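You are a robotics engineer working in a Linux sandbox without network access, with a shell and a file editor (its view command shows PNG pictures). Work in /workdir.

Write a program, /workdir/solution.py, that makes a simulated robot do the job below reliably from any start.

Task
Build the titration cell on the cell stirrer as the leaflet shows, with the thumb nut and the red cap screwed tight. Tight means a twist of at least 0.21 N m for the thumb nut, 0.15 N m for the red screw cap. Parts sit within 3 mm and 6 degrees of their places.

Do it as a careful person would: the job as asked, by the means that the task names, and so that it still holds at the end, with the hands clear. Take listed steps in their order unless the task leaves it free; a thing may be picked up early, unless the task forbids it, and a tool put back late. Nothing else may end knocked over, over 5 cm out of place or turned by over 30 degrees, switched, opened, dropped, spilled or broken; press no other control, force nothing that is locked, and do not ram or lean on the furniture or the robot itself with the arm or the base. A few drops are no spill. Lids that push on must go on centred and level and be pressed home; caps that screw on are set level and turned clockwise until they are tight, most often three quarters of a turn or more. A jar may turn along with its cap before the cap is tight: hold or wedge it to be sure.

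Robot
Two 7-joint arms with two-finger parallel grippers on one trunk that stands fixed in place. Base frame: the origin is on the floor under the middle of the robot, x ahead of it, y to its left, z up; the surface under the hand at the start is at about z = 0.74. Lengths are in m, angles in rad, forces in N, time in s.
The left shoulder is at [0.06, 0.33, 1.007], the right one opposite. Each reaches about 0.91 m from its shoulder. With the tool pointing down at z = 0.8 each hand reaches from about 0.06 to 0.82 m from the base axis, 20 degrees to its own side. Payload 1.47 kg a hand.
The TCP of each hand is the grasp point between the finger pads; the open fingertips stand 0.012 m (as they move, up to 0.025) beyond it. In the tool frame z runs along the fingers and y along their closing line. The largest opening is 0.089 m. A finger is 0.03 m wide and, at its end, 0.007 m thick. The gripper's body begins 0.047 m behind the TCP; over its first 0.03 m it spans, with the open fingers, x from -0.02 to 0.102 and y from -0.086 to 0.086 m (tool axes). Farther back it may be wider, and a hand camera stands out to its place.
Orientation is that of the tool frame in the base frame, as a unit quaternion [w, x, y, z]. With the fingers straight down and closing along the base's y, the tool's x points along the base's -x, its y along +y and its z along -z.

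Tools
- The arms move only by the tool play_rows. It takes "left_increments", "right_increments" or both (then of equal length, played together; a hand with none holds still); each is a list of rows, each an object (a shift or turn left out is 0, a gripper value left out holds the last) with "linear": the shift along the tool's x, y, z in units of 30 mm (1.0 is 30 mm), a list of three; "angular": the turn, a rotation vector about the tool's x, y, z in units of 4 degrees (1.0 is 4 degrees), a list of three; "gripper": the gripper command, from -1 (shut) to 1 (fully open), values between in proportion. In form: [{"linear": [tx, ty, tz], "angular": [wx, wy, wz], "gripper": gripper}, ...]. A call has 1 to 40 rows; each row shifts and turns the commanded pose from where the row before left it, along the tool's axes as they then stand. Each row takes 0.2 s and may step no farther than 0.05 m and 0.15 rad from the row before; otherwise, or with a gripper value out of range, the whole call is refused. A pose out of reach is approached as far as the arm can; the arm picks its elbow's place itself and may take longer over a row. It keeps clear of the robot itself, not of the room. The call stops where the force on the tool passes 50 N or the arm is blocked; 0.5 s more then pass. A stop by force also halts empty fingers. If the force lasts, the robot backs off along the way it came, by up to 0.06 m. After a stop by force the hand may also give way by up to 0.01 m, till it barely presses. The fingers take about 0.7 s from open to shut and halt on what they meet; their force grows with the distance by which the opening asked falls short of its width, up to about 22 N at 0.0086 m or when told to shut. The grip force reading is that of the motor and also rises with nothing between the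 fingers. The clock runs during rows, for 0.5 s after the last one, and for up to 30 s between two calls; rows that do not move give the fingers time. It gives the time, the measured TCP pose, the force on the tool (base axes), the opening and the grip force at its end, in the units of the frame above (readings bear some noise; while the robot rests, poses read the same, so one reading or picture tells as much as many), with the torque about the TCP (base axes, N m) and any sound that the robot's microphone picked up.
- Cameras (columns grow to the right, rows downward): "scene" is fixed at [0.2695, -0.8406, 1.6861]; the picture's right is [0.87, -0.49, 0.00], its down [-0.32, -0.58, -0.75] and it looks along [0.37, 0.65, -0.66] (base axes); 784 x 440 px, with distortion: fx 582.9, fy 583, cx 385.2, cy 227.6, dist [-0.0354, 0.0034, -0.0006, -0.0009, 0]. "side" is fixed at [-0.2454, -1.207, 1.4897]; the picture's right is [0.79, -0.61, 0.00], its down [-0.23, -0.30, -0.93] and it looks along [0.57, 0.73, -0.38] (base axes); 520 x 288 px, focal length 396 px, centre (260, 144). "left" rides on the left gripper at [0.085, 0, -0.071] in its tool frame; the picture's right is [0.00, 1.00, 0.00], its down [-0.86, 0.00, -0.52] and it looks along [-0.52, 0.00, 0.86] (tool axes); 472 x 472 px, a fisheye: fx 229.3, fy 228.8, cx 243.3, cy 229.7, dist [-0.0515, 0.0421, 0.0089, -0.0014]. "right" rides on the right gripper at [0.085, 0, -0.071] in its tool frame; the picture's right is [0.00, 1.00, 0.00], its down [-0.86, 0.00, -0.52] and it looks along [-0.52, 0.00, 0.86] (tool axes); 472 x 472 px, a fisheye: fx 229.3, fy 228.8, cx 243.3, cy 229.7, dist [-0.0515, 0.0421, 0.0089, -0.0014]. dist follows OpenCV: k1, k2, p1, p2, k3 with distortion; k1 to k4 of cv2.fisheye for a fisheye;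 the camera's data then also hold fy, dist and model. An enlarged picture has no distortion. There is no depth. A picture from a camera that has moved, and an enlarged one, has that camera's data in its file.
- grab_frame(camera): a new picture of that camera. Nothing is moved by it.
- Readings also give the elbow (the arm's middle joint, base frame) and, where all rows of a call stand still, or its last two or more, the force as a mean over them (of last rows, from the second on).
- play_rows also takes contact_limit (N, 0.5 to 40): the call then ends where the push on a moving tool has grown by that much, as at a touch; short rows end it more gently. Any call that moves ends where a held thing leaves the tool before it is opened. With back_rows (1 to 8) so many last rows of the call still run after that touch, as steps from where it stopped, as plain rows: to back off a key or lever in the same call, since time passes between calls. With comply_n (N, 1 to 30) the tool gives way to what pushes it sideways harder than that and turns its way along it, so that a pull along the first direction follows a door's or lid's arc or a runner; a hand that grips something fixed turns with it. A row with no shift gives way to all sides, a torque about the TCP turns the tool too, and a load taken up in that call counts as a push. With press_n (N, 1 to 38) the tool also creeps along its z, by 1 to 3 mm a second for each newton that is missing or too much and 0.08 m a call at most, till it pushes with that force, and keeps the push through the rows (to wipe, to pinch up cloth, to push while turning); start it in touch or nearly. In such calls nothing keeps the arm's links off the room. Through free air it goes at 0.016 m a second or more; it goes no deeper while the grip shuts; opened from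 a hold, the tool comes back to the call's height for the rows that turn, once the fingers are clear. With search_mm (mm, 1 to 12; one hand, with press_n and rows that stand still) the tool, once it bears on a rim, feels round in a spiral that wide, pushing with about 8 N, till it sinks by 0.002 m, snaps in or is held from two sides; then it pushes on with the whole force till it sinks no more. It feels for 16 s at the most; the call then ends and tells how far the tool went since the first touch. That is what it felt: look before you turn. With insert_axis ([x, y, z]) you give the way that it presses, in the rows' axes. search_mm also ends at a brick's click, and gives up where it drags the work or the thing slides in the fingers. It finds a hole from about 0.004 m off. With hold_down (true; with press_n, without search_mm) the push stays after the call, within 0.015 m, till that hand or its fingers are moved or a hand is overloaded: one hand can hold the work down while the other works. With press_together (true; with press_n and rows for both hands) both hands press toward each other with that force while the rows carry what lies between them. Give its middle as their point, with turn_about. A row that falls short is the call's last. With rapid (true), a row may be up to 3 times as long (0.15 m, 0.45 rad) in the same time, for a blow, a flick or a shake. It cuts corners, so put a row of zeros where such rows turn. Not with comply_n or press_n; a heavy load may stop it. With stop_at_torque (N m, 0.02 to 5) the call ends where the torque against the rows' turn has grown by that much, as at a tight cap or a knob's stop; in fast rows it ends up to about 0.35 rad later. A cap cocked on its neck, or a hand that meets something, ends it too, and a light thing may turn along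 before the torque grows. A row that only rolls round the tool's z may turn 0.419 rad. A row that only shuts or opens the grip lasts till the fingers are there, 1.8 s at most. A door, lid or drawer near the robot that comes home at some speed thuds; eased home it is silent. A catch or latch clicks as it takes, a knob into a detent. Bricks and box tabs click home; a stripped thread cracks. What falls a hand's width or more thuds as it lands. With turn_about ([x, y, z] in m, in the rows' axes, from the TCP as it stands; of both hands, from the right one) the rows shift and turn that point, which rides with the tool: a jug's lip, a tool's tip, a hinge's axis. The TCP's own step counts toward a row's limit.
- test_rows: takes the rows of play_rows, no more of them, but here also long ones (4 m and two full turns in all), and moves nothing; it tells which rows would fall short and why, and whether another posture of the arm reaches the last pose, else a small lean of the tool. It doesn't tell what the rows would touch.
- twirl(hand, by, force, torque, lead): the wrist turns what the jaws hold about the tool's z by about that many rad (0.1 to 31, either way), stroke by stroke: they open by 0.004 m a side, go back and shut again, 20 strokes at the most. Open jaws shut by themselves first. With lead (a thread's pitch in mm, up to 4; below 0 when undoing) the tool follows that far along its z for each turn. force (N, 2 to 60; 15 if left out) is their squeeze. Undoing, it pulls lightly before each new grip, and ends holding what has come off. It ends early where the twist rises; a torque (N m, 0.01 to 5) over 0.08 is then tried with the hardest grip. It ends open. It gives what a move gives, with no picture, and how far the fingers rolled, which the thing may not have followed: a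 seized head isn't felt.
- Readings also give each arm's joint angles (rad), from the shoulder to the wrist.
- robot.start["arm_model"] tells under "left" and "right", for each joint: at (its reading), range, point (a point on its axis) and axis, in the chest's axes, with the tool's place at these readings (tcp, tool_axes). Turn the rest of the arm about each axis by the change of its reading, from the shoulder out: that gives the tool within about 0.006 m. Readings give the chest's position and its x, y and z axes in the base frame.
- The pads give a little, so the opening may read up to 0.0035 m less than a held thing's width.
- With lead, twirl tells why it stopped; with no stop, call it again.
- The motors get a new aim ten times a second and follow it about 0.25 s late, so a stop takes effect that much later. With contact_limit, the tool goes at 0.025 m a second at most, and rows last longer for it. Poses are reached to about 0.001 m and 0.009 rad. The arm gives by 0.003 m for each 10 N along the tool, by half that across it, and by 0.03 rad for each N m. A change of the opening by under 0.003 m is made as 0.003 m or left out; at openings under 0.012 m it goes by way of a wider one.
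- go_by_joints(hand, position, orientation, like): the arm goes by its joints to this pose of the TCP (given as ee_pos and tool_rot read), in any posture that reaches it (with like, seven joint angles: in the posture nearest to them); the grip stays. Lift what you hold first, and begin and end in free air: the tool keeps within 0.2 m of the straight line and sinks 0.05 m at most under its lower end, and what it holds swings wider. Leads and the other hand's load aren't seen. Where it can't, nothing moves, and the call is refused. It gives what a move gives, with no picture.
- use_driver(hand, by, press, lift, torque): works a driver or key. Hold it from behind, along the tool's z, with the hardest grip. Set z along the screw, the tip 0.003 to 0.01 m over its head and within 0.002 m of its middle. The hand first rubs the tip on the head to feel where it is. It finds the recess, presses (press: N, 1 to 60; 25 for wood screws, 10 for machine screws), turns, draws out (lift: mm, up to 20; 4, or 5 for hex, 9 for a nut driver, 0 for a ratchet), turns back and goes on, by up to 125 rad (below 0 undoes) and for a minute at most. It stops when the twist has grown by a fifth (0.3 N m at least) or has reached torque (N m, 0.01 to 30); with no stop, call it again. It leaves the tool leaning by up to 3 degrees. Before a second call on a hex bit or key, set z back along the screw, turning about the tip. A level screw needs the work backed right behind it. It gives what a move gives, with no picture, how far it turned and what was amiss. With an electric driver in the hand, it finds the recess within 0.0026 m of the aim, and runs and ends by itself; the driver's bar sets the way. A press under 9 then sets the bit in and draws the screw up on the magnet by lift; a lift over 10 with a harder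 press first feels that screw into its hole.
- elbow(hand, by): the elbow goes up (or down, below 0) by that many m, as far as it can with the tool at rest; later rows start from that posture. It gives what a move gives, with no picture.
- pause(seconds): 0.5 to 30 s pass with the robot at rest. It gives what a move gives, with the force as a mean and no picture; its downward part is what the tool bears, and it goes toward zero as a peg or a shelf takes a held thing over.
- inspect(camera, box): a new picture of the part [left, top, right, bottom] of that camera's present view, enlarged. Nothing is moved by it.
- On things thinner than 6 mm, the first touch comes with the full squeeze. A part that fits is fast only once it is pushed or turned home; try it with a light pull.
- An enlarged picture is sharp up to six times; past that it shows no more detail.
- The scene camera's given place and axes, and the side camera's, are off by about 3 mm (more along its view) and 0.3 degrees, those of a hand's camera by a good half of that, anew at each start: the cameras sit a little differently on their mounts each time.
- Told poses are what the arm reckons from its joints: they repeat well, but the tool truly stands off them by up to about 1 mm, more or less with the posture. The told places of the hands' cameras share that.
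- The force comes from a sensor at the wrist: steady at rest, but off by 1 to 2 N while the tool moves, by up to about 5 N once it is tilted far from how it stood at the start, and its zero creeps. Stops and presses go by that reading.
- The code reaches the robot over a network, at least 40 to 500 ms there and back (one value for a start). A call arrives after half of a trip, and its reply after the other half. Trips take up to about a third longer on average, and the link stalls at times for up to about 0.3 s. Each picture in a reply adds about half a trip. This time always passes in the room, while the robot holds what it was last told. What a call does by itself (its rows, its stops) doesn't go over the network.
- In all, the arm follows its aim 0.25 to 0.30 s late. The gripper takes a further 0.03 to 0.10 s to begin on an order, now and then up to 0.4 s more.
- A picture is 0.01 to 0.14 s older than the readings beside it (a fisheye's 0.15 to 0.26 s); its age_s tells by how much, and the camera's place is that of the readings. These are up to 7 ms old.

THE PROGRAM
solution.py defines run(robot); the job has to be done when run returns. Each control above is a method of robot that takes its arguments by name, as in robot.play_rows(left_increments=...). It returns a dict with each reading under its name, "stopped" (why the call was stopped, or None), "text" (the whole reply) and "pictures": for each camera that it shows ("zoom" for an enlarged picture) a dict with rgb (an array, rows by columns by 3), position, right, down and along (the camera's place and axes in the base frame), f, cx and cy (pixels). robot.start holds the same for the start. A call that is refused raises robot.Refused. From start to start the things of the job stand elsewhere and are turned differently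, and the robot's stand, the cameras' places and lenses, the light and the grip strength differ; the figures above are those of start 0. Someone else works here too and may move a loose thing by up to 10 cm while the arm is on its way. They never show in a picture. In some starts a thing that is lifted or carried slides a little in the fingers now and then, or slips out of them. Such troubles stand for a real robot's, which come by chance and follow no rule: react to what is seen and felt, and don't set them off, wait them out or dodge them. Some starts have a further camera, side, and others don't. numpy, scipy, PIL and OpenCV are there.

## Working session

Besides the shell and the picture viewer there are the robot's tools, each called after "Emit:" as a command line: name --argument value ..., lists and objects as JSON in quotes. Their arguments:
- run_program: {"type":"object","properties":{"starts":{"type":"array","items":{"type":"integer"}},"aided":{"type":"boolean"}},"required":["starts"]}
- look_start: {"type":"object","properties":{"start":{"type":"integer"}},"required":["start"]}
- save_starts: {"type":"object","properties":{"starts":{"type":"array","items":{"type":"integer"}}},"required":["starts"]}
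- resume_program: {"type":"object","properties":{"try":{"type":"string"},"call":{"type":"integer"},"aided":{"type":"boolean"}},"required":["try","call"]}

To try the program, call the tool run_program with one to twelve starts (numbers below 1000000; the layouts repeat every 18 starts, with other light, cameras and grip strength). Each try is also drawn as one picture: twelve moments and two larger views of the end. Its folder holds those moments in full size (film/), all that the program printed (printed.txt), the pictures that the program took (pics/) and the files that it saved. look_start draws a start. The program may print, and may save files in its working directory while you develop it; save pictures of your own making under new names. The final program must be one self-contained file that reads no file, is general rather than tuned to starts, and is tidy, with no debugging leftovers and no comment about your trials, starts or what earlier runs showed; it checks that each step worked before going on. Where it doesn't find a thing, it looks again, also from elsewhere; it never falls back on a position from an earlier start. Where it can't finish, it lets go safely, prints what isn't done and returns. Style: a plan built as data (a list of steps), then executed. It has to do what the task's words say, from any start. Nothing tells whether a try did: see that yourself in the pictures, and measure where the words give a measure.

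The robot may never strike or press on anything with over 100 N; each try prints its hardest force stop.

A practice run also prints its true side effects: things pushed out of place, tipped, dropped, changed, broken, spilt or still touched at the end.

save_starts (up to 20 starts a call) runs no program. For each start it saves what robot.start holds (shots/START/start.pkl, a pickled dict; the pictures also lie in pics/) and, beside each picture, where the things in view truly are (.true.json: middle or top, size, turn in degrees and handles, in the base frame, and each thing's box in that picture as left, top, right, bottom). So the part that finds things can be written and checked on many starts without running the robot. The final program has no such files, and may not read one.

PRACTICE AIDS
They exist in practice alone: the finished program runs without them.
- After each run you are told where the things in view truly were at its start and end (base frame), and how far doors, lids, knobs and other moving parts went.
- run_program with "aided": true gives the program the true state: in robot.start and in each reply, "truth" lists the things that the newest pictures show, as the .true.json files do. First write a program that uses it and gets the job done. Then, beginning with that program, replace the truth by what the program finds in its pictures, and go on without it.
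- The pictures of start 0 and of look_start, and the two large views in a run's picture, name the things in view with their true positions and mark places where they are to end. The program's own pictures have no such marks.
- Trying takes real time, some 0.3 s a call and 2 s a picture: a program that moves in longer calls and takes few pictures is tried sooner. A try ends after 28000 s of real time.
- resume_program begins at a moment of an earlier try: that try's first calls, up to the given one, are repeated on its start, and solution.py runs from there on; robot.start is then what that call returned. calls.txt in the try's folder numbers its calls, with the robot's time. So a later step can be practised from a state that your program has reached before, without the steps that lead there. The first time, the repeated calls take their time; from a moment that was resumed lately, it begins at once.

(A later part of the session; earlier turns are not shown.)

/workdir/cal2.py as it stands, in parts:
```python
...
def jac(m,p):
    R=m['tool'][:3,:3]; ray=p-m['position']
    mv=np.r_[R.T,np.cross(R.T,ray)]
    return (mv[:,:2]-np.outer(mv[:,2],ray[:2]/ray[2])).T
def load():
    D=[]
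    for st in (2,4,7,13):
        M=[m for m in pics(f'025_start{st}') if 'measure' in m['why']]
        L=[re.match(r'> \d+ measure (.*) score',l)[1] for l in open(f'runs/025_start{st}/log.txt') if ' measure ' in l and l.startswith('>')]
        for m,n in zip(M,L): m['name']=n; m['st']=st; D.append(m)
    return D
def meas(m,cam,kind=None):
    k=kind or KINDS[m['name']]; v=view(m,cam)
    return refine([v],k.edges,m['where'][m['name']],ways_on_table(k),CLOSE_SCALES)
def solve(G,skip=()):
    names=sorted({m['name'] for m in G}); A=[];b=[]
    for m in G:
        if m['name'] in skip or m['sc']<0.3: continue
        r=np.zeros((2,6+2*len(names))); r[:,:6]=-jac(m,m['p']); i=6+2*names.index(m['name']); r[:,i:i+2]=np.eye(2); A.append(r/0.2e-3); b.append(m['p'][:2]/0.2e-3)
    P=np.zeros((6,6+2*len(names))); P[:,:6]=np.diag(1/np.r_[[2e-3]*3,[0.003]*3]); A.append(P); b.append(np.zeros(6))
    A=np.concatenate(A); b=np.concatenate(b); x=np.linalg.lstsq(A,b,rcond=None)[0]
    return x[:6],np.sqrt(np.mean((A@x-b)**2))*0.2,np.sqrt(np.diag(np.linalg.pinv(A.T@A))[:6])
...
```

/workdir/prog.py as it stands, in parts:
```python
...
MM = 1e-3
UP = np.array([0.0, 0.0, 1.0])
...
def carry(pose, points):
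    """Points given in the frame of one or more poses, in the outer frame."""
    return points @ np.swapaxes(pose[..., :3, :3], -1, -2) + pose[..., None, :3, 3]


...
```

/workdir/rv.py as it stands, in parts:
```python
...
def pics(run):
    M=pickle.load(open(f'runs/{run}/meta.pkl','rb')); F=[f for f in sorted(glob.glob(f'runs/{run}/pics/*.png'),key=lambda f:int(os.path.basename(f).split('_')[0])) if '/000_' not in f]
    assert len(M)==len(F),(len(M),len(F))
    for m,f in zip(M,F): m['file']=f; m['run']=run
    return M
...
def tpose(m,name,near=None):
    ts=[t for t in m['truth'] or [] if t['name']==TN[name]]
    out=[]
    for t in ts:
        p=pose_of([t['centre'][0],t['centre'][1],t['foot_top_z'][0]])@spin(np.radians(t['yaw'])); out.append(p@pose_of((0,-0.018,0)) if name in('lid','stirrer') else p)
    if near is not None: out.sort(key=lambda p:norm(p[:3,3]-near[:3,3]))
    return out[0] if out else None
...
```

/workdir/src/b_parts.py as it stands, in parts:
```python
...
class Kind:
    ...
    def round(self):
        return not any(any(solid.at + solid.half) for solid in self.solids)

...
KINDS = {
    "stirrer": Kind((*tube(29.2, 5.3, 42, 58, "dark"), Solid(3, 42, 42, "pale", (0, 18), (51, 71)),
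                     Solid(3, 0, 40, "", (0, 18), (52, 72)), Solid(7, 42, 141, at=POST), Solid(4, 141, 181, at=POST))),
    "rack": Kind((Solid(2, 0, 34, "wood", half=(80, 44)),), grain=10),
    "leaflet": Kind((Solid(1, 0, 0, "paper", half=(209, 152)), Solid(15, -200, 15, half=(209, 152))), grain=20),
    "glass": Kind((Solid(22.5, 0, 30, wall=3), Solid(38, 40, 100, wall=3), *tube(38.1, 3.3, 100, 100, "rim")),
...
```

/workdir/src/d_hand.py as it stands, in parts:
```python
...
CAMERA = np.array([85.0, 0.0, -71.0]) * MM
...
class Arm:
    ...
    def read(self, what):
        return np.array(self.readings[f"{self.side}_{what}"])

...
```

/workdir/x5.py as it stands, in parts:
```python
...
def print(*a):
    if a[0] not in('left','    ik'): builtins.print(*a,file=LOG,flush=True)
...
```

Emit:
run_program --starts '[2,4]' --aided true

```text
start 2: the program ran to its end; ended at 1157 s after 780 calls; force stops 0; side effects: none; picture: runs/026_start2/film.png
truly, at the start (base frame, m): cell stirrer middle [0.597, 0.02, 0.831], turned -106.0 degrees; glass cell body middle [0.441, 0.115, 0.79], turned 175.0 degrees; stirring disc middle [0.523, -0.131, 0.745], turned -29.0 degrees; cell lid middle [0.661, 0.195, 0.76], turned -76.0 degrees; rubber septum middle [0.638, -0.289, 0.774], turned -77.0 degrees; wide joint sleeve middle [0.61, -0.172, 0.772], turned -77.0 degrees; narrow joint sleeve middle [0.619, -0.211, 0.772], turned -77.0 degrees; narrow joint sleeve middle [0.629, -0.25, 0.772], turned -77.0 degrees; generator electrode middle [0.678, -0.12, 0.785], turned 57.0 degrees; orange drying tube middle [0.67, -0.199, 0.793], turned -77.0 degrees; black indicator electrode middle [0.679, -0.238, 0.796], turned -77.0 degrees; gas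 inlet tube middle [0.688, -0.277, 0.794], turned -77.0 degrees; thumb nut middle [0.547, -0.188, 0.748], turned -61.0 degrees; red screw cap middle [0.382, -0.087, 0.751], turned -180.0 degrees; electrode holder middle [0.649, -0.225, 0.757], turned -77.0 degrees; turntable knob middle [0.5, -0.495, 0.748], turned 90.0 degrees
truly, at the end (base frame, m): cell stirrer middle [0.598, 0.021, 0.831], turned -106.0 degrees; glass cell body middle [0.581, 0.027, 0.832], turned 179.0 degrees; stirring disc middle [0.582, 0.029, 0.791], turned -2.0 degrees; cell lid middle [0.598, 0.022, 0.896], turned -108.0 degrees; rubber septum middle [0.556, 0.035, 0.917], turned -54.0 degrees; wide joint sleeve middle [0.6, 0.022, 0.893], turned -116.0 degrees; narrow joint sleeve middle [0.586, 0.053, 0.893], turned 1.0 degrees; narrow joint sleeve middle [0.571, 0.005, 0.893], turned 65.0 degrees; generator electrode middle [0.6, 0.023, 0.884], turned 18.0 degrees; orange drying tube middle [0.6, 0.023, 0.948], turned -54.0 degrees; black indicator electrode middle [0.586, 0.054, 0.891], turned 36.0 degrees; gas inlet tube middle [0.571, 0.005, 0.889], turned 36.0 degrees; thumb nut middle [0.646, 0.008, 0.918], turned -76.0 degrees; red screw cap middle [0.556, 0.036, 0.916], turned 9.0 degrees
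T 126 the fingers did not close on the lid
T 151 the lid does not go in
T 179 the lid does not go in

start 4: the program ran to its end; ended at 484 s after 325 calls; force stops 0; side effects: none; picture: runs/026_start4/film.png
truly, at the start (base frame, m): cell stirrer middle [0.386, -0.149, 0.831], turned 114.0 degrees; glass cell body middle [0.383, 0.099, 0.79], turned 38.0 degrees; stirring disc middle [0.608, 0.143, 0.745], turned 132.0 degrees; cell lid middle [0.469, 0.301, 0.76], turned -99.0 degrees; rubber septum middle [0.565, -0.304, 0.774], turned -99.0 degrees; wide joint sleeve middle [0.582, -0.185, 0.772], turned -99.0 degrees; narrow joint sleeve middle [0.576, -0.225, 0.772], turned -99.0 degrees; narrow joint sleeve middle [0.571, -0.265, 0.772], turned -99.0 degrees; generator electrode middle [0.678, -0.075, 0.785], turned 149.0 degrees; orange drying tube middle [0.628, -0.233, 0.793], turned -99.0 degrees; black indicator electrode middle [0.622, -0.272, 0.796], turned -99.0 degrees; gas inlet tube middle [0.616, -0.312, 0.794], turned -99.0 degrees; thumb nut middle [0.407, -0.036, 0.748], turned 164.0 degrees; red screw cap middle [0.605, 0.025, 0.751], turned -106.0 degrees; electrode holder middle [0.599, -0.249, 0.757], turned -99.0 degrees; turntable knob middle [0.5, -0.495, 0.748], turned 90.0 degrees
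truly, at the end (base frame, m): cell stirrer middle [0.386, -0.149, 0.831], turned 114.0 degrees; glass cell body middle [0.402, -0.142, 0.832], turned 13.0 degrees; stirring disc middle [0.404, -0.141, 0.791], turned 105.0 degrees; cell lid middle [0.445, 0.274, 0.76], turned -145.0 degrees; rubber septum middle [0.567, -0.305, 0.774], turned -98.0 degrees; wide joint sleeve middle [0.583, -0.186, 0.772], turned -98.0 degrees; narrow joint sleeve middle [0.578, -0.226, 0.772], turned -98.0 degrees; narrow joint sleeve middle [0.572, -0.265, 0.772], turned -98.0 degrees; generator electrode middle [0.678, -0.075, 0.785], turned 149.0 degrees; orange drying tube middle [0.629, -0.233, 0.793], turned -97.0 degrees; black indicator electrode middle [0.624, -0.272, 0.796], turned -97.0 degrees; gas inlet tube middle [0.608, -0.38, 0.76], turned -59.0 degrees; thumb nut middle [0.407, -0.036, 0.748], turned 164.0 degrees; red screw cap middle [0.605, 0.025, 0.751], turned -106.0 degrees
T 228 the lid does not go in
T 257 the lid does not go in
T 285 the lid does not go in
T 316 the lid does not go in
Stopped: the lid does not go in. Not done: fit the lid; fit the thumb nut; screw the thumb nut tight; fit the septum; fit the red cap; screw the red cap tight; fit the right sleeve; fit the left sleeve; fit the wide sleeve; fit the black electrode; fit the gas tube; fit the generator; fit the drying tube.
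```

```bash
cd /workdir; cat > lg.sh <<'EOF'
#!/bin/bash
# lg.sh run [from to]: summary lines, or all lines of a call range
if [ -z "$2" ]; then grep -v '^  ' runs/$1/log.txt | cut -c1-150; else awk -v a=$2 -v b=$3 '{n=($1==">")?$2:$1; if (n+0==n && n!="") cur=n} cur>=a && cur<=b' runs/$1/log.txt | sed -e 's/STOP stopped in row/STOP r/; s/ ([a-z]* hand): the force on the tool changed.*/ touch/; s/; the commanded.*//; s/ j3 [-0-9.]*//' | cut -c1-${4:-200}; fi
EOF
chmod +x lg.sh; ./lg.sh 026_start2 | awk '!/measure/ || NR>22' | cut -c1-135
```

```text
== find the kit call 0
== set the left camera call 22
> calibration lid 6 cost 12.6 cpu 0.3
> camera left ([0.8, 1.2, -0.6], [-0.04, 0.02, -0.09])
== set the right camera call 40
> calibration gas tube 6 cost 11.9 cpu 0.3
> camera right ([-0.7, 0.7, 0.3], [-0.02, -0.03, 0.11])
== fit the glass call 59
> plan glass left cost 0.3 lean 0 head -30 p[0.0, 0.0, 89.0] -> lean 0 head 80 p[0.0, 0.0, 89.0] cpu 1.8
> 75 measure stirrer score 0.68/0.81 moved [0.6, -1.1] head -27 err [1.7, 2.8, -0.0] tilt 0 yaw 0.0 | hold err [-0.7, 0.9, 0.1] tilt 0
> 76 hold glass err [-0.7, 0.9, 0.1] tilt 0 head -27 w 74.5
> 80 lower short 0.2
> 85 measure glass score 0.66/0.77 moved [0.0, -0.0] head -26 err [0.4, 1.8, -0.0] tilt 0 
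== fit the disc call 85
> plan disc left cost 2.3 lean 0 head -40 p[0.0, 0.0, 28.0] -> lean 0 head 80 p[0.0, 0.0, 28.0] cpu 1.9
> 92 measure disc score 0.86/0.94 moved [0.1, -1.7] head -40 err [1.1, 1.4, 0.0] tilt 0 
> 101 measure glass score 0.45/0.54 moved [-0.3, -0.1] head -26 err [0.1, 1.7, -0.0] tilt 0 | hold err [-0.2, 0.8, 0.2] tilt 1
> 102 hold disc err [-0.2, 0.8, 0.2] tilt 1 head -26 w 19.5
> 110 measure disc score 0.90/0.95 moved [0.8, 2.0] head -26 err [0.8, 2.8, -0.0] tilt 0 
== centre the disc call 110
> 113 measure glass score 0.69/0.74 moved [0.4, 0.4] head -26 err [0.5, 2.2, -0.0] tilt 0 
> 115 measure disc score 0.89/0.95 moved [0.3, 1.5] head -26 err [0.8, 2.7, -0.0] tilt 0 
> 115 offset [0.3, 1.5]
== fit the lid call 115
> plan lid left cost 0.3 lean 0 head 70 p[0.0, -27.0, 47.0] -> lean 0 head 70 p[0.0, -27.0, 47.0] cpu 1.4
> 122 measure lid score 0.58/0.70 moved [-1.6, 0.1] head -6 err [0.5, 1.9, 0.0] tilt 0 yaw -0.1 
!! TROUBLE 126 the fingers did not close on the lid
> 128 RECOVERED
== fit the lid call 128
> plan lid left cost 0.3 lean 0 head 70 p[0.0, -27.0, 47.0] -> lean 0 head 70 p[0.0, -27.0, 47.0] cpu 1.5
> 131 search lid 0.63 moved [-10.0, -50.0] cpu 0.1 err [2.3, 2.7, 0.0] tilt 0 yaw -0.3
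> plan lid left cost 0.5 lean 0 head 70 p[0.0, -27.0, 47.0] -> lean 0 head 70 p[0.0, -27.0, 47.0] cpu 1.7
> 135 measure lid score 0.57/0.68 moved [-1.8, -1.0] head -9 err [0.5, 1.7, 0.0] tilt 0 yaw -0.5 
> 144 measure stirrer score 0.37/0.48 moved [0.6, -0.7] head -36 err [2.4, 2.5, -0.0] tilt 0 yaw -0.2 | hold err [0.7, 0.6, -0.1] tilt 
> 145 hold lid err [0.7, 0.6, -0.1] tilt 0 yaw -0.8 head -36 w 16.8
> 151 lower short 7.5
!! TROUBLE 151 the lid does not go in
> 155 lower short 3.4
> 157 RECOVERED
== fit the lid call 157
> plan lid left cost 0.5 lean 0 head 70 p[0.0, -27.0, 47.0] -> lean 0 head 70 p[0.0, -27.0, 47.0] cpu 1.6
> 164 measure lid score 0.59/0.71 moved [2.0, 5.4] head -9 err [0.3, 1.6, 0.0] tilt 0 yaw -0.1 
> 173 measure stirrer score 0.37/0.46 moved [-0.1, 0.2] head -36 err [2.3, 2.7, -0.0] tilt 0 yaw -0.2 | hold err [0.7, 0.2, 0.2] tilt 0
> 174 hold lid err [0.7, 0.2, 0.2] tilt 0 yaw -0.1 head -36 w 16.8
> 179 lower short 7.8
!! TROUBLE 179 the lid does not go in
> 183 lower short 3.3
> 185 RECOVERED
== fit the lid call 185
> plan lid left cost 0.4 lean 0 head 60 p[0.0, -27.0, 47.0] -> lean 0 head 60 p[0.0, -27.0, 47.0] cpu 1.6
> 192 measure lid score 0.59/0.71 moved [-1.8, 3.8] head -17 err [1.2, 2.3, 0.0] tilt 0 yaw 0.2 
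> 201 measure stirrer score 0.43/0.50 moved [-0.8, -0.2] head -46 err [1.5, 2.5, -0.0] tilt 0 yaw 0.1 | hold err [0.8, 1.0, 0.4] tilt 0
> 202 hold lid err [0.8, 1.0, 0.4] tilt 0 yaw 0.8 head -46 w 17.3
> 206 lower short -0.1
> 211 measure lid score 0.62/0.76 moved [0.0, 0.6] head -46 err [0.5, 1.8, -0.0] tilt 0 yaw -0.2 
== fit the thumb nut call 211
> plan thumb nut right cost 1.1 lean 5 head 20 p[-2.0, -0.7, 28.6] -> lean 5 head 140 p[1.7, -1.4, 28.6] cpu 1.4
> 219 measure thumb nut score 0.70/0.83 moved [-1.5, -2.7] head 20 err [-0.7, 1.4, 0.0] tilt 0 
> 228 measure lid score 0.49/0.61 moved [-1.2, -0.5] head 34 err [-0.7, 0.7, -0.0] tilt 0 yaw -0.6 | hold err [0.1, 0.3, 0.3] tilt 1
> 229 hold thumb nut err [0.1, 0.3, 0.3] tilt 1 head 34 w 27.5
> 231 lower short -0.8
> 236 measure thumb nut score 0.93/0.97 moved [-0.0, 0.7] head 33 err [-0.1, 1.1, -0.0] tilt 0 
== screw the thumb nut tight call 236
> strokes thumb nut left cost 1.8 lean 10 head 140 p[3.3, -2.8, 29.7] stroke 2.09 cpu 0.7
> 241 measure thumb nut score 0.94/0.96 moved [1.8, 2.2] head 32 err [1.7, 2.6, -0.0] tilt 0 
== fit the septum call 458
> plan septum right cost 2.0 lean 5 head 10 p[-2.1, -0.4, 34.5] -> lean 5 head 140 p[1.7, -1.4, 34.5] cpu 1.5
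> 466 measure septum score 0.73/0.73 moved [1.3, 0.2] head 10 err [-1.2, 0.6, 0.0] tilt 0 
> 475 measure lid score 0.57/0.67 moved [-0.9, 0.0] head 33 err [-0.5, 0.3, -0.0] tilt 0 yaw -0.5 | hold err [-0.5, -0.3, 0.3] tilt 7
> 476 hold septum err [-0.5, -0.3, 0.3] tilt 7 head 33 w 16.8
> 479 lower short -0.4
> 484 measure septum score 0.31/0.34 moved [5.1, 2.6] head 33 err [3.6, 3.3, -0.0] tilt 0 
> 487 measure septum score 0.60/0.57 moved [1.6, 0.0] head 33 err [0.0, 0.7, -0.0] tilt 0 
== fit the red cap call 487
> plan red cap left cost 0.8 lean 0 head -50 p[0.0, 0.0, 29.9] -> lean 0 head 80 p[0.0, 0.0, 29.9] cpu 1.6
> 497 measure red cap score 0.79/0.86 moved [0.0, -1.6] head -50 err [1.2, 1.9, 0.0] tilt 0 
> 506 measure lid score 0.59/0.76 moved [1.7, 1.2] head -27 err [1.1, 1.5, -0.0] tilt 0 yaw -0.5 | hold err [-0.6, 0.6, -0.4] tilt 0
> 507 hold red cap err [-0.6, 0.6, -0.4] tilt 0 head -27 w 26.7
> 510 lower short 0.0
> 515 measure red cap score 0.82/0.89 moved [0.5, 0.4] head -27 err [0.7, 2.3, -0.0] tilt 0 
== screw the red cap tight call 515
> strokes red cap right cost 1.5 lean 0 head -150 p[0.0, 0.0, 29.9] stroke 2.27 cpu 1.0
> 521 measure red cap score 0.85/0.91 moved [-1.1, -1.1] head 103 err [-0.9, 0.8, -0.0] tilt 0 
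== fit the right sleeve call 588
> plan right sleeve right cost 2.0 lean 0 head -40 p[0.0, 0.0, 38.2] -> lean 0 head -150 p[0.0, 0.0, 38.2] cpu 1.6
> 595 measure right sleeve score 0.77/0.81 moved [0.4, -0.3] head -40 err [-1.1, 0.2, 0.0] tilt 0 
> 604 measure lid score 0.58/0.70 moved [-2.0, 1.2] head 103 err [-1.2, 0.9, -0.0] tilt 0 yaw 0.6 | hold err [0.1, -0.5, 0.5] tilt 1
> 605 hold right sleeve err [0.1, -0.5, 0.5] tilt 1 head 103 w 18.0
> 612 lower short 0.0
> 617 measure right sleeve score 0.93/0.92 moved [-0.4, -0.0] head 103 err [-1.3, -0.1, -0.0] tilt 0 
== fit the left sleeve call 617
> plan left sleeve right cost 1.9 lean 0 head -50 p[0.0, 0.0, 38.2] -> lean 0 head 140 p[0.0, 0.0, 38.2] cpu 1.6
> 624 measure left sleeve score 0.78/0.81 moved [-0.5, 0.1] head -50 err [-0.9, 0.2, 0.0] tilt 0 
> 632 measure lid score 0.48/0.57 moved [0.6, 0.6] head 33 err [-0.5, 1.5, -0.0] tilt 0 yaw -0.1 | hold err [-1.0, -1.0, -0.4] tilt 0
> 633 hold left sleeve err [-1.0, -1.0, -0.4] tilt 0 head 33 w 18.7
> 640 lower short -0.1
> 645 measure left sleeve score 0.98/0.98 moved [-1.0, -1.0] head 32 err [-0.8, 0.7, -0.0] tilt 0 
== fit the wide sleeve call 645
> plan wide sleeve right cost 2.3 lean 0 head 20 p[8.5, 3.1, 38.1] -> lean 0 head 90 p[0.0, 9.0, 38.1] cpu 1.7
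> 652 measure wide sleeve score 0.73/0.67 moved [0.3, 0.2] head 20 err [-0.9, 0.3, 0.0] tilt 0 
> 660 measure lid score 0.46/0.54 moved [0.0, -1.0] head -18 err [-0.5, 0.5, -0.0] tilt 0 yaw 0.2 | hold err [-0.2, -0.1, 0.1] tilt 0
> 661 hold wide sleeve err [-0.2, -0.1, 0.1] tilt 0 head -18 w 26.7
> 666 lower short -0.1
> 671 measure wide sleeve score 0.99/0.99 moved [-0.5, 0.1] head -18 err [-0.4, -0.2, -0.0] tilt 0 
== fit the black electrode call 671
> plan black electrode right cost 1.3 lean 5 head -80 p[0.4, -2.3, 100.3] -> lean 5 head 140 p[-1.8, 1.5, 100.3] cpu 1.3
> 678 measure black electrode score 0.66/0.65 moved [-0.3, -0.1] head -80 err [-1.0, 0.5, 0.0] tilt 0 
> 687 measure left sleeve score 0.97/0.98 moved [-0.8, 0.3] head 32 err [-0.7, 1.1, -0.0] tilt 0 | hold err [-0.7, -1.1, -0.2] tilt 0
> 688 hold black electrode err [-0.7, -1.1, -0.2] tilt 0 head 32 w 14.7
> 694 lower short -0.0
> 699 measure black electrode score 0.57/0.58 moved [-0.0, 0.7] head 32 err [-0.7, 0.8, -0.0] tilt 0 
== fit the gas tube call 699
> plan gas tube right cost 0.9 lean 0 head 0 p[0.0, 0.0, 97.0] -> lean 0 head -140 p[0.0, 0.0, 97.0] cpu 1.5
> 706 measure gas tube score 0.78/0.77 moved [0.2, -0.3] head 0 err [-0.5, 0.3, 0.0] tilt 0 
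> 715 measure right sleeve score 0.97/0.96 moved [-0.4, 0.4] head 112 err [-1.6, 0.3, -0.0] tilt 0 | hold err [-0.6, -0.6, 0.4] tilt 0
> 716 hold gas tube err [-0.6, -0.6, 0.4] tilt 0 head 112 w 14.5
> 721 lower short 0.4
> 726 measure gas tube score 0.75/0.76 moved [-0.2, 0.4] head 112 err [-1.8, 0.6, -0.0] tilt 0 
== fit the generator call 726
> plan generator right cost 1.6 lean 5 head 20 p[6.4, 2.3, 98.2] -> lean 5 head 90 p[0.0, 6.8, 98.2] cpu 1.6
> 729 search stirrer 0.20 moved [-11.0, 57.0] cpu 0.1 err [-12.9, 60.0, -0.0] tilt 0 yaw 84.1
> 733 measure generator score 0.78/0.84 moved [-1.7, -3.0] head 20 err [-0.8, 0.2, 0.0] tilt 0 
> 741 measure wide sleeve score 0.98/0.99 moved [0.8, 0.0] head -18 err [-0.3, 0.4, -0.0] tilt 0 | hold err [-0.7, -0.2, 0.5] tilt 0
> 742 hold generator err [-0.7, -0.2, 0.5] tilt 0 head -18 w 23.5
> 748 lower short -0.1
> 753 measure generator score 0.79/0.84 moved [-0.2, 0.4] head -18 err [-0.5, -0.2, -0.0] tilt 0 
== fit the drying tube call 753
> plan drying tube right cost 0.6 lean 5 head 10 p[-2.1, -0.4, 56.3] -> lean 5 head 140 p[1.7, -1.4, 56.3] cpu 1.2
> 760 measure drying tube score 0.91/0.90 moved [0.1, 0.0] head 10 err [-1.0, 0.1, 0.0] tilt 0 
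> 768 measure generator score 0.70/0.76 moved [-0.2, 0.3] head 32 err [-0.5, -0.3, -0.0] tilt 0 | hold err [-0.5, -0.2, -0.7] tilt 0
> 769 hold drying tube err [-0.5, -0.2, 0.3] tilt 0 head 32 w 22.0
> 774 lower short 0.0
> 779 measure drying tube score 0.73/0.63 moved [-0.7, 0.4] head 32 err [-1.2, 0.2, -0.0] tilt 0 
```

```bash
cd /workdir; ./lg.sh 026_start4 | sed -n 1,90p
```

```text
== find the kit call 0
== set the left camera call 22
> calibration lid 6 cost 12.6 cpu 0.3
> 25 measure lid score 0.60/0.75 moved [-1.3, 2.1] head -140 err [-2.4, 2.7, 0.0] tilt 0 yaw 0.1 
> 28 measure lid score 0.48/0.66 moved [2.2, -1.7] head -10 err [-0.2, 1.0, 0.0] tilt 0 yaw 0.1 
> 31 measure lid score 0.57/0.72 moved [-0.2, 2.4] head 120 err [-0.4, 3.4, 0.0] tilt 0 yaw 0.2 
> 34 measure lid score 0.62/0.76 moved [-0.6, 0.3] head 120 err [-0.9, 3.6, 0.0] tilt 0 yaw -0.1 
> 37 measure lid score 0.57/0.77 moved [1.1, -2.2] head 0 err [0.2, 1.5, 0.0] tilt 0 yaw 0.0 
> 40 measure lid score 0.58/0.77 moved [-2.7, 0.1] head -120 err [-2.5, 1.6, 0.0] tilt 0 yaw 0.2 
> camera left ([-1.1, -0.8, 0.9], [0.02, -0.02, 0.15])
== set the right camera call 40
> calibration gas tube 6 cost 11.9 cpu 0.4
> 44 measure gas tube score 0.79/0.78 moved [2.9, -2.3] head 130 err [-0.3, -1.2, 0.0] tilt 0 
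> 47 measure gas tube score 0.77/0.75 moved [-2.8, 1.4] head 0 err [-3.2, 0.2, 0.0] tilt 0 
> 50 measure gas tube score 0.82/0.80 moved [3.4, 1.7] head -130 err [0.3, 1.9, 0.0] tilt 0 
> 53 measure gas tube score 0.96/0.95 moved [-0.3, 0.1] head -120 err [-0.1, 2.0, 0.0] tilt 0 
> 56 measure gas tube score 0.96/0.96 moved [-3.1, -1.6] head 0 err [-3.1, 0.4, 0.0] tilt 0 
> 59 measure gas tube score 0.96/0.96 moved [2.9, -1.8] head 120 err [-0.2, -1.4, 0.0] tilt 0 
> camera right ([1.9, 0.1, -0.1], [-0.01, 0.03, -0.01])
== fit the glass call 59
> plan glass right cost 0.3 lean 0 head 50 p[0.0, 0.0, 89.0] -> lean 0 head -90 p[0.0, 0.0, 89.0] cpu 2.0
> 66 measure glass score 0.89/0.94 moved [0.6, 1.2] head 50 err [-0.9, 0.5, 0.0] tilt 0 
> 74 measure stirrer score 0.65/0.76 moved [0.7, -0.6] head 24 err [-1.0, 0.2, 0.0] tilt 0 yaw 0.5 | hold err [-0.2, -0.5, -0.1] tilt 0
> 75 hold glass err [-0.2, -0.5, -0.1] tilt 0 head 24 w 76.0
> 79 lower short -0.2
> 84 measure glass score 0.67/0.71 moved [0.3, 0.3] head 24 err [-0.2, 0.8, 0.0] tilt 0 
== fit the disc call 84
> plan disc left cost 2.3 lean 0 head -20 p[0.0, 0.0, 28.0] -> lean 0 head -170 p[0.0, 0.0, 28.0] cpu 1.7
> 92 measure disc score 0.87/0.94 moved [0.6, 1.5] head -20 err [-0.2, 2.2, 0.0] tilt 0 
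> 101 measure glass score 0.62/0.65 moved [0.7, 0.9] head -56 err [0.2, 1.4, 0.0] tilt 0 | hold err [-0.3, 0.2, 0.4] tilt 1
> 102 hold disc err [-0.3, 0.2, 0.4] tilt 1 head -56 w 20.0
> 110 measure disc score 0.44/0.63 moved [-8.7, -3.6] head -56 err [-1.6, 2.8, 4.0] tilt 90 
== centre the disc call 110
> 113 measure glass score 0.80/0.82 moved [-0.4, 0.3] head -56 err [-0.2, 1.7, 0.0] tilt 0 
> 115 measure disc score 0.44/0.63 moved [-8.3, -3.8] head -56 err [-1.5, 2.9, 4.0] tilt 90 
> 115 offset [-8.3, -3.8]
> plan gas tube right cost 0.8 lean 0 head 80 p[0.0, 0.0, 97.0] -> lean 0 head -90 p[0.0, 0.0, 97.0] cpu 1.6
> 124 measure gas tube score 0.75/0.73 moved [-0.8, 1.9] head 80 err [-1.0, 0.5, 0.0] tilt 0 
> 135 lower short 8.7
> 140 measure glass score 0.69/0.69 moved [-0.7, -0.8] head 24 err [-0.8, 0.9, 0.0] tilt 0 | hold err [0.3, 0.4, -0.4] tilt 0
> 142 measure disc score 0.75/0.92 moved [0.5, 2.1] head 24 err [-1.6, 0.1, 0.0] tilt 0 | hold err [0.3, 0.4, -0.4] tilt 0
> 142 offset [-7.8, -1.8]
> 145 lower short -0.2
> 150 measure glass score 0.67/0.72 moved [0.1, -0.4] head 24 err [-0.8, 0.5, 0.0] tilt 0 | hold err [2.0, 0.4, 0.1] tilt 3
> 152 measure disc score 0.73/0.94 moved [2.9, 1.4] head 24 err [-1.7, 0.1, 0.0] tilt 0 | hold err [2.0, 0.4, 0.1] tilt 3
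> 152 offset [-4.9, -0.4]
> 155 lower short -0.0
> 160 measure glass score 0.65/0.68 moved [0.0, 0.0] head 24 err [-0.8, 0.6, 0.0] tilt 0 | hold err [2.5, 0.9, 0.2] tilt 5
> 162 measure disc score 0.67/0.87 moved [2.4, -0.1] head 24 err [-1.2, 0.1, 0.0] tilt 0 | hold err [2.5, 0.9, 0.2] tilt 5
> 162 offset [-2.5, -0.5]
> 167 lower short -0.5
> 172 measure glass score 0.66/0.71 moved [0.3, 0.1] head 24 err [-0.4, 0.7, 0.0] tilt 0 | hold err [3.2, 1.1, -0.1] tilt 7
> 174 measure disc score 0.66/0.82 moved [0.8, 0.0] head 24 err [-1.1, 0.2, 0.0] tilt 0 | hold err [3.2, 1.1, -0.1] tilt 7
> 174 offset [-1.7, -0.5]
> 178 lower short -0.6
> 183 measure glass score 0.67/0.71 moved [-0.3, -0.2] head 24 err [-0.7, 0.5, 0.0] tilt 0 | hold err [3.7, 1.8, -0.3] tilt 10
> 185 measure disc score 0.67/0.85 moved [-0.1, -0.3] head 24 err [-1.5, 0.8, 0.0] tilt 0 | hold err [3.8, 1.8, -0.3] tilt 10
> 185 offset [-1.8, -0.7]
> 188 lower short -3.7
> 193 measure glass score 0.67/0.70 moved [-0.1, 0.2] head 24 err [-0.8, 0.7, 0.0] tilt 0 | hold err [5.4, 2.3, 0.2] tilt 13
> 195 measure disc score 0.58/0.64 moved [3.0, 1.3] head 24 err [-1.5, 0.3, 0.0] tilt 0 | hold err [5.4, 2.4, 0.2] tilt 13
> 195 offset [1.2, 0.6]
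> 200 lower short -3.2
== fit the lid call 202
> plan lid left cost 0.6 lean 0 head -170 p[0.0, -27.0, 47.0] -> lean 0 head -170 p[0.0, -27.0, 47.0] cpu 1.5
> 210 measure lid score 0.53/0.66 moved [1.7, 0.5] head 91 err [-0.8, 2.1, 0.0] tilt 0 yaw -0.0 
> 218 measure stirrer score 0.41/0.58 moved [0.7, 1.5] head -56 err [-0.5, 1.9, 0.0] tilt 0 yaw 0.2 | hold err [0.6, -1.6, 0.3] tilt 0 yaw -0.5
> 219 hold lid err [0.6, -1.6, 0.3] tilt 0 yaw -0.5 head -56 w 17.6
> 228 lower short 11.9
!! TROUBLE 228 the lid does not go in
> 231 lower short -1.2
> 233 RECOVERED
== fit the lid call 233
> plan lid left cost 0.6 lean 0 head -170 p[0.0, -27.0, 47.0] -> lean 0 head -170 p[0.0, -27.0, 47.0] cpu 1.4
> 236 search lid 0.69 moved [-3.0, -4.0] cpu 0.1 err [0.2, 3.7, 0.0] tilt 0 yaw -0.1
> plan lid left cost 0.6 lean 0 head -170 p[0.0, -27.0, 47.0] -> lean 0 head -170 p[0.0, -27.0, 47.0] cpu 1.3
> 240 measure lid score 0.48/0.59 moved [-0.3, -1.5] head 79 err [-0.1, 2.2, 0.0] tilt 0 yaw -0.1 
> 248 measure stirrer score 0.40/0.58 moved [-0.2, 0.1] head -56 err [-0.8, 2.0, 0.0] tilt 0 yaw 0.1 | hold err [0.5, -2.1, 0.3] tilt 0 yaw 0.3
> 249 hold lid err [0.5, -2.1, 0.3] tilt 0 yaw 0.3 head -56 w 17.6
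> 257 lower short 19.0
!! TROUBLE 257 the lid does not go in
> 262 lower short -2.1
> 264 RECOVERED
== fit the lid call 264
> plan lid left cost 0.6 lean 0 head -170 p[0.0, -27.0, 47.0] -> lean 0 head -170 p[0.0, -27.0, 47.0] cpu 1.4
> 271 measure lid score 0.46/0.56 moved [-3.2, -3.9] head 79 err [-0.8, 1.3, 0.0] tilt 0 yaw -0.1 
> 279 measure stirrer score 0.40/0.58 moved [-0.2, -0.1] head -56 err [-1.0, 1.9, 0.0] tilt 0 yaw 0.2 | hold err [0.3, -2.5, 1.0] tilt 1 yaw 4.0
> 280 hold lid err [0.3, -2.5, 1.0] tilt 1 yaw 4.0 head -56 w 17.3
> 285 lower short 7.2
!! TROUBLE 285 the lid does not go in
```

```bash
cd /workdir; cat > t6.py <<'EOF'
exec(open('rv.py').read())
for run in ('026_start2','026_start4'):
    for m in pics(run)[:60:3]:
        T=m['tool']; d=(m['position']-carry(T,CAMERA[None])[0])*1e3
        A=np.array([m[k] for k in('right','down','along')])@T[:3,:3]
        print(run[-1],m['n'],m['side'][0],'head',round(np.degrees(np.arctan2(T[1,0],T[0,0]))),'base',d.round(2),'tool',(d@T[:3,:3]).round(2),A[2].round(4),A[0].round(4))
EOF
python t6.py; ./lg.sh 026_start4 205 228 170
```

```text
2 4 l head -5 base [0.49 1.42 0.68] tool [ 0.54 -1.45 -0.56] [-0.5164 -0.0017  0.8563] [6.0e-04 1.0e+00 2.2e-03]
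2 15 r head 12 base [-1.01  0.13  0.03] tool [-0.93 -0.34 -0.27] [-5.156e-01 -4.000e-04  8.568e-01] [-1.1000e-03  1.0001e+00 -1.0000e-04]
2 25 l head -140 base [0.15 1.56 0.64] tool [-1.12  1.09 -0.64] [-5.195e-01 -1.000e-04  8.545e-01] [8.e-04 1.e+00 6.e-04]
2 34 l head 110 base [0.02 1.88 0.6 ] tool [ 1.76  0.66 -0.6 ] [-0.5178  0.0032  0.8555] [ 0.0014  1.     -0.0029]
2 44 r head 140 base [-1.38 -0.01 -0.42] tool [ 1.05 -0.9   0.42] [-0.5186  0.0028  0.855 ] [ 0.0015  1.     -0.0024]
2 53 r head -120 base [-1.33  0.09 -0.28] tool [0.59 1.2  0.28] [-5.202e-01 -3.000e-04  8.540e-01] [0.0011 1.     0.001 ]
2 63 l head -57 base [0.08 1.63 0.81] tool [-1.08 -0.94 -1.12] [-0.5155 -0.0019  0.8569] [-9.0e-04  1.0e+00  1.7e-03]
2 76 l head -27 base [0.07 1.52 0.83] tool [-0.63 -1.39 -0.83] [-0.5154 -0.0021  0.857 ] [7.0e-04 1.0e+00 2.8e-03]
2 92 l head -40 base [0.33 1.78 0.62] tool [-0.89 -1.57 -0.63] [-0.5177 -0.0012  0.8555] [0.0016 1.     0.0024]
2 110 l head -26 base [0.25 1.56 0.53] tool [-0.46 -1.51 -0.53] [-0.5157 -0.001   0.8568] [-6.e-04  1.e+00  8.e-04]
2 118 l head -13 base [0.34 1.37 0.5 ] tool [ 0.14 -1.41 -0.48] [-0.5158 -0.002   0.8568] [-2.000e-04  9.999e-01  2.300e-03]
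2 135 l head -9 base [0.04 1.59 0.7 ] tool [-0.22 -1.57 -0.7 ] [-5.158e-01 -4.000e-04  8.567e-01] [4.e-04 1.e+00 7.e-04]
2 160 l head -18 base [-0.18  1.57  0.8 ] tool [-0.44 -1.43 -0.94] [-0.5147 -0.0023  0.8574] [-0.001   1.      0.0021]
2 174 l head -36 base [0.21 1.88 0.79] tool [-0.94 -1.65 -0.79] [-5.152e-01  2.000e-04  8.570e-01] [1.2e-03 1.0e+00 5.0e-04]
2 201 l head -46 base [0.18 1.99 0.49] tool [-1.31 -1.51 -0.49] [-0.5174 -0.0017  0.8557] [2.0e-04 1.0e+00 1.9e-03]
2 215 r head 17 base [-1.36  0.07  0.09] tool [-1.22 -0.46 -0.41] [-5.137e-01 -5.000e-04  8.579e-01] [4.000e-04 9.999e-01 9.000e-04]
2 229 r head 34 base [-1.3   0.37 -0.64] tool [-0.93 -1.03  0.56] [-5.162e-01  8.000e-04  8.565e-01] [ 1.4e-03  1.0e+00 -1.0e-04]
2 462 r head 4 base [-0.95  0.23 -0.51] tool [-1.03 -0.29  0.25] [-0.5165 -0.0016  0.8563] [4.0000e-04 1.0001e+00 2.0000e-03]
2 476 r head 33 base [-1.12  0.33 -0.54] tool [-0.81 -0.88  0.47] [-5.160e-01  5.000e-04  8.566e-01] [ 3.e-04  1.e+00 -4.e-04]
2 493 l head -24 base [0.23 1.54 0.64] tool [-0.23 -1.51 -0.72] [-0.5151 -0.0027  0.8571] [0.0012 1.     0.0037]
4 4 l head -4 base [0.27 1.31 0.37] tool [ 0.26 -1.32 -0.32] [-0.5171 -0.0018  0.8559] [-3.0e-04  1.0e+00  1.9e-03]
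4 15 r head 12 base [-0.87  0.06 -0.18] tool [-0.86 -0.24 -0.05] [-5.165e-01 -6.000e-04  8.562e-01] [3.0000e-04 1.0001e+00 9.0000e-04]
4 25 l head -140 base [-0.11  1.47  0.44] tool [-0.86  1.2  -0.44] [-5.178e-01 -1.000e-04  8.555e-01] [-3.e-04  1.e+00 -0.e+00]
4 34 l head 120 base [-0.33  1.49  0.21] tool [ 1.46  0.46 -0.21] [-5.168e-01  1.000e-04  8.562e-01] [4.0000e-04 1.0001e+00 0.0000e+00]
4 44 r head 130 base [-1.14  0.33 -0.24] tool [ 0.98 -0.67  0.24] [-0.5167  0.0014  0.8562] [ 0.001  1.    -0.001]
4 53 r head -120 base [-1.27  0.07 -0.38] tool [0.57 1.13 0.38] [-0.5176 -0.0013  0.8557] [-5.0e-04  1.0e+00  1.2e-03]
4 62 r head 53 base [-1.12  0.12 -0.27] tool [-0.62 -0.97  0.11] [-5.163e-01 -4.000e-04  8.564e-01] [9.0e-04 1.0e+00 1.1e-03]
4 75 r head 24 base [-0.78  0.15 -0.17] tool [-0.65 -0.46  0.17] [-0.5172 -0.0016  0.8559] [-9.0e-04  1.0e+00  1.4e-03]
4 92 l head -20 base [-0.1   1.27  0.63] tool [-0.53 -1.16 -0.62] [-0.5161 -0.0012  0.8565] [0.     0.9999 0.0014]
4 110 l head -56 base [ 0.13  1.34 -0.09] tool [-1.03 -0.86  0.08] [-0.5188 -0.001   0.8548] [-2.0000e-04  1.0001e+00  1.0000e-03]
4 120 r head 1 base [-0.89  0.22 -0.22] tool [-0.92 -0.25 -0.01] [-5.181e-01  5.000e-04  8.553e-01] [ 5.e-04  1.e+00 -3.e-04]
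4 142 r head 24 base [-1.15  0.38 -0.13] tool [-0.89 -0.82  0.13] [-5.178e-01  3.000e-04  8.556e-01] [6.e-04 1.e+00 0.e+00]
4 160 r head 24 base [-1.25  0.48 -0.23] tool [-0.94 -0.95  0.23] [-5.173e-01 -3.000e-04  8.559e-01] [5.0000e-04 1.0001e+00 6.0000e-04]
4 174 r head 24 base [-0.95  0.38 -0.23] tool [-0.7  -0.74  0.23] [-5.175e-01  1.000e-04  8.557e-01] [6.e-04 1.e+00 3.e-04]
4 193 r head 24 base [-1.15  0.38 -0.43] tool [-0.89 -0.82  0.43] [-5.175e-01  2.000e-04  8.558e-01] [7.e-04 1.e+00 1.e-04]
4 210 l head 91 base [0.04 1.41 0.5 ] tool [ 1.41  0.07 -0.5 ] [-5.163e-01 -5.000e-04  8.564e-01] [2.e-04 1.e+00 7.e-04]
4 236 l head -4 base [0.13 1.61 0.58] tool [ 0.17 -1.62 -0.55] [-5.171e-01 -1.000e-04  8.559e-01] [1.2e-03 1.0e+00 9.0e-04]
4 249 l head -56 base [0.18 1.47 0.43] tool [-1.11 -0.98 -0.43] [-0.5183 -0.002   0.8551] [-9.0e-04  1.0e+00  1.9e-03]
4 279 l head -56 base [0.09 1.17 0.52] tool [-0.91 -0.73 -0.52] [-5.189e-01 -3.000e-04  8.548e-01] [-6.0000e-04  1.0001e+00 -0.0000e+00]
4 298 l head 68 base [0.06 1.62 0.61] tool [ 1.52 -0.55 -0.6 ] [-5.156e-01  3.000e-04  8.568e-01] [ 1.e-04  1.e+00 -3.e-04]
  205 t302 l paus  p[384.8, 309.6, 1070.2] d[-0.2, 0.2, 0.7] F[0.0, -0.4, 0.1] T[0.05, 0.0, -0.01] w24.8/0  
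  207 t304 l play1 {'grip': 28.0} p[384.8, 309.6, 1070.2] d[-0.2, 0.2, 0.7] F[0.0, -0.4, 0.1] T[0.07, -0.01, -0.01] w27.5/0  
  208 t306 l go_b  p[422.0, 310.0, 885.4] d F[0.0, -0.2, 0.2] T[0.05, 0.0, 0.0] w27.5/0  
  209 t307 l paus  p[422.0, 310.1, 885.6] d[-0.0, 0.6, 0.6] F[0.0, -0.3, 0.2] T[0.07, 0.0, 0.0] w27.5/0  
> 210 measure lid score 0.53/0.66 moved [1.7, 0.5] head 91 err [-0.8, 2.1, 0.0] tilt 0 yaw -0.0 
  211 t308 l play1  p[422.7, 310.6, 885.6] d[-1.0, 0.5, 0.6] F[0.0, -0.3, 0.2] T[0.05, 0.0, -0.01] w27.5/0  
  212 t312 l play16 {'conta': 6.0} p[423.2, 310.0, 805.5] d[-0.5, -0.1, 0.5] F[0.0, -0.2, 0.2] T[0.05, 0.02, -0.01] w27.5/0  
  213 t314 l play7 {'conta': 6.0} p[423.2, 310.1, 787.0] d[-0.5, -0.0, 0.0] F[0.0, -0.4, 0.1] T[0.06, 0.01, -0.01] w27.5/0  
  214 t315 l play1 {'grip': 0.0} p[423.2, 310.1, 787.2] d[-0.5, -0.0, 0.2] F[-0.1, -0.2, 0.5] T[0.06, -0.06, 0.01] w17.6/28  
  215 t316 l play3  p[423.3, 310.6, 807.1] d[-0.4, 0.5, 0.1] F[0.0, -0.4, -0.8] T[0.07, 0.04, -0.01] w17.6/28  
  216 t319 l go_b  p[349.8, -72.9, 1040.3] d F[0.0, -0.3, -0.8] T[0.05, -0.03, 0.0] w17.6/28  
  217 t320 l paus  p[349.7, -72.9, 1040.4] d[-0.5, -0.0, 0.4] F[0.0, -0.2, -0.8] T[0.05, -0.02, 0.0] w17.6/28  
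> 218 measure stirrer score 0.41/0.58 moved [0.7, 1.5] head -56 err [-0.5, 1.9, 0.0] tilt 0 yaw 0.2 | hold err [0.6, -1.6, 0.3] tilt 0 yaw -0.5
> 219 hold lid err [0.6, -1.6, 0.3] tilt 0 yaw -0.5 head -56 w 17.6
  220 t321 l go_b  p[427.3, -129.1, 981.4] d F[-0.2, -0.1, -0.3] T[0.03, -0.06, 0.0] w17.6/28  
  221 t323 l play9 {'conta': 5.0} p[426.0, -128.3, 958.2] d[-0.5, 0.4, 21.0] F[-0.1, -0.7, 0.5] T[0.03, 0.09, 0.01] w17.9/28 STOP r 7 touch
  222 t328 l play8 {'press': 8, 'searc': 4} p[428.5, -128.0, 942.1] d[2.5, 0.3, -16.1] F[0.5, -0.5, 2.7] T[-0.06, 0.22, 0.02] w17.6/28 STOP r 8 (left hand): it sank and b
  223 t330 l play8 {'conta': 5.0} p[429.7, -128.2, 934.1] d[1.2, -0.2, 14.9] F[1.2, -0.1, 3.3] T[-0.08, 0.29, 0.04] w18.9/28 STOP r 7 touch
  224 t331 l play1  p[429.1, -127.8, 936.1] d[-0.6, 0.4, 0.4] F[1.5, -0.5, 3.5] T[-0.09, 0.27, 0.07] w18.9/28  
  225 t332 l play1  p[428.8, -127.6, 936.7] d[-0.9, 0.6, -0.7] F[1.5, -0.5, 2.9] T[-0.09, 0.27, 0.08] w18.4/28  
  226 t333 l play1  p[428.9, -127.9, 938.9] d[-0.8, 0.3, 0.0] F[1.3, -0.4, 3.2] T[-0.1, 0.28, 0.04] w17.9/28  
  227 t334 l play1  p[428.6, -127.6, 940.6] d[-1.1, 0.6, 0.2] F[0.8, -0.2, 3.3] T[-0.11, 0.26, 0.07] w17.6/28  
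  228 t334 l play1  p[428.2, -127.4, 941.2] d[-1.5, 0.8, -0.9] F[1.4, -0.4, 2.7] T[-0.09, 0.24, 0.07] w17.6/28  
> 228 lower short 11.9
!! TROUBLE 228 the lid does not go in
```

```bash
cd /workdir; cat > t7.py <<'EOF'
from cal2 import *
D,TH=pickle.load(open('v/cal.pkl','rb'))
a=np.radians(31.08); CA=np.array([[0,1,0],[-np.cos(a),0,-np.sin(a)],[-np.sin(a),0,np.cos(a)]])
print(np.mean([np.array([m[k] for k in('right','down','along')])@m['tool'][:3,:3] for m in D],0).round(4))
for key in sorted({(m['st'],m['side']) for m in D}):
    G=[m for m in D if (m['st'],m['side'])==key]
    off=np.array([m['position']-carry(m['tool'],CAMERA[None])[0] for m in G])
    print(key,'offset',(off.mean(0)*1e3).round(2),'sd',(off.std(0)*1e3).round(2))
    for mode in('told','pos','tool'):
        H=[]
        for m in G:
            m=dict(m)
            if mode!='told': m['position']=carry(m['tool'],CAMERA[None])[0]
            if mode=='tool': m['right'],m['down'],m['along']=CA@m['tool'][:3,:3].T
            p,m['sc']=meas(m,np.zeros(6)); k=KINDS[m['name']]
            m['p']=p[:3,3]+UP*np.mean([(e.top+e.bottom)/2 for e in k.edges])*MM; m['pose']=p; H.append(m)
        th,rms,sd=solve(H)
        E=np.array([(m['p'][:2]+jac(m,m['p'])@th-tpose(m,m['name'],m['pose'])[:2,3])*1e3 for m in H if tpose(m,m['name']) is not None and m['sc']>0.3])
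        print('   ',mode,(th[:3]*1e3).round(1),np.degrees(th[3:]).round(2),'rms',round(rms,2),'vs truth',E.mean(0).round(1),E.std(0).round(2))
EOF
python t7.py
```

```text
[[ 3.000e-04  1.000e+00  0.000e+00]
 [-8.560e-01  3.000e-04 -5.169e-01]
 [-5.169e-01  1.000e-04  8.560e-01]]
(2, 'left') offset [0.08 1.7  0.67] sd [0.17 0.18 0.16]
    told [ 0.5  1.3 -0.4] [-0.02  0.   -0.02] rms 0.16 vs truth [0.9 1.9] [0.45 0.41]
    pos [ 0.1  1.6 -0.3] [ 0.05  0.05 -0.02] rms 0.18 vs truth [0.8 0.2] [0.52 0.37]
    tool [-1.   1.4  0. ] [-0.03  0.22 -0.02] rms 0.19 vs truth [ 0.3 -0.1] [0.43 0.35]
(2, 'right') offset [-1.24  0.28 -0.27] sd [0.17 0.15 0.15]
    told [-0.9  0.2 -0.2] [-0.15 -0.    0.01] rms 0.17 vs truth [-1.   0.3] [0.36 0.34]
    pos [-0.6  0.2 -0.2] [-0.17 -0.03  0.  ] rms 0.14 vs truth [0.2 0. ] [0.34 0.31]
    tool [ 0.1  0.5 -0.4] [-0.08 -0.23 -0.  ] rms 0.16 vs truth [-0.2 -0.2] [0.33 0.32]
(4, 'left') offset [-0.01  1.49  0.55] sd [0.14 0.21 0.19]
    told [-0.4 -1.3  0.2] [-0.04 -0.13  0.01] rms 0.17 vs truth [-0.4  2. ] [0.39 0.41]
    pos [-0.4 -1.1 -0.4] [ 0.02 -0.09  0.01] rms 0.15 vs truth [-0.5  0.5] [0.35 0.31]
    tool [-0.8 -1.2 -0.1] [-0.01 -0.09  0.01] rms 0.18 vs truth [-0.5  0.3] [0.39 0.33]
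(4, 'right') offset [-1.07  0.16 -0.28] sd [0.16 0.2  0.18]
    told [ 2.9  0.1 -1.6] [-0.05 -0.07 -0.  ] rms 0.17 vs truth [-1.1  0.2] [0.36 0.32]
    pos [ 2.4 -0.1 -0.6] [-0.12  0.    0.01] rms 0.17 vs truth [0. 0.] [0.41 0.34]
    tool [ 3.1 -0.  -1.3] [-0.12 -0.16 -0.  ] rms 0.19 vs truth [ 0.1 -0.1] [0.41 0.36]
(7, 'left') offset [-1.1   0.33  0.38] sd [0.19 0.17 0.17]
    told [-2.1 -1.4  0.5] [-0.33  0.07  0.02] rms 0.17 vs truth [-1.3 -0.1] [0.36 0.24]
    pos [-1.9 -1.1  0. ] [-0.26  0.04  0.02] rms 0.14 vs truth [-0.2 -0.4] [0.25 0.21]
    tool [-2.5 -1.2  0.5] [-0.27  0.08  0.02] rms 0.15 vs truth [ 0.  -0.4] [0.3  0.26]
(7, 'right') offset [-0.35 -0.77 -0.27] sd [0.17 0.18 0.17]
    told [-0.2  0.6 -1.3] [ 0.04 -0.12 -0.01] rms 0.16 vs truth [-0.2 -0.9] [0.3  0.33]
    pos [ 0.6  0.6 -2. ] [ 0.04 -0.18 -0.01] rms 0.16 vs truth [ 0.1 -0.2] [0.34 0.33]
    tool [ 0.1  0.7 -1.4] [ 0.06 -0.18 -0.01] rms 0.17 vs truth [ 0.2 -0.2] [0.29 0.31]
(13, 'left') offset [0.03 1.23 0.5 ] sd [0.22 0.16 0.16]
    told [-1.3 -0.6 -0. ] [-0.18 -0.11  0.01] rms 0.16 vs truth [-0.6  1.2] [0.27 0.29]
    pos [-1.5 -0.5 -0.2] [-0.14 -0.08  0.02] rms 0.18 vs truth [-0.6 -0. ] [0.31 0.26]
    tool [-1.6 -0.2  0. ] [-0.08 -0.11  0.01] rms 0.17 vs truth [-0.1  0. ] [0.32 0.29]
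(13, 'right') offset [-0.94  0.19 -0.26] sd [0.21 0.19 0.2 ]
    told [ 0.8  0.5 -1.9] [-0.1  -0.09 -0.  ] rms 0.16 vs truth [-1.2  0.3] [0.34 0.31]
    pos [ 1.3  0.5 -2. ] [-0.11 -0.13  0.  ] rms 0.15 vs truth [-0.2  0.1] [0.38 0.32]
    tool [ 0.7  0.4 -1.7] [-0.16 -0.05  0.  ] rms 0.15 vs truth [0.2 0.2] [0.37 0.35]
```

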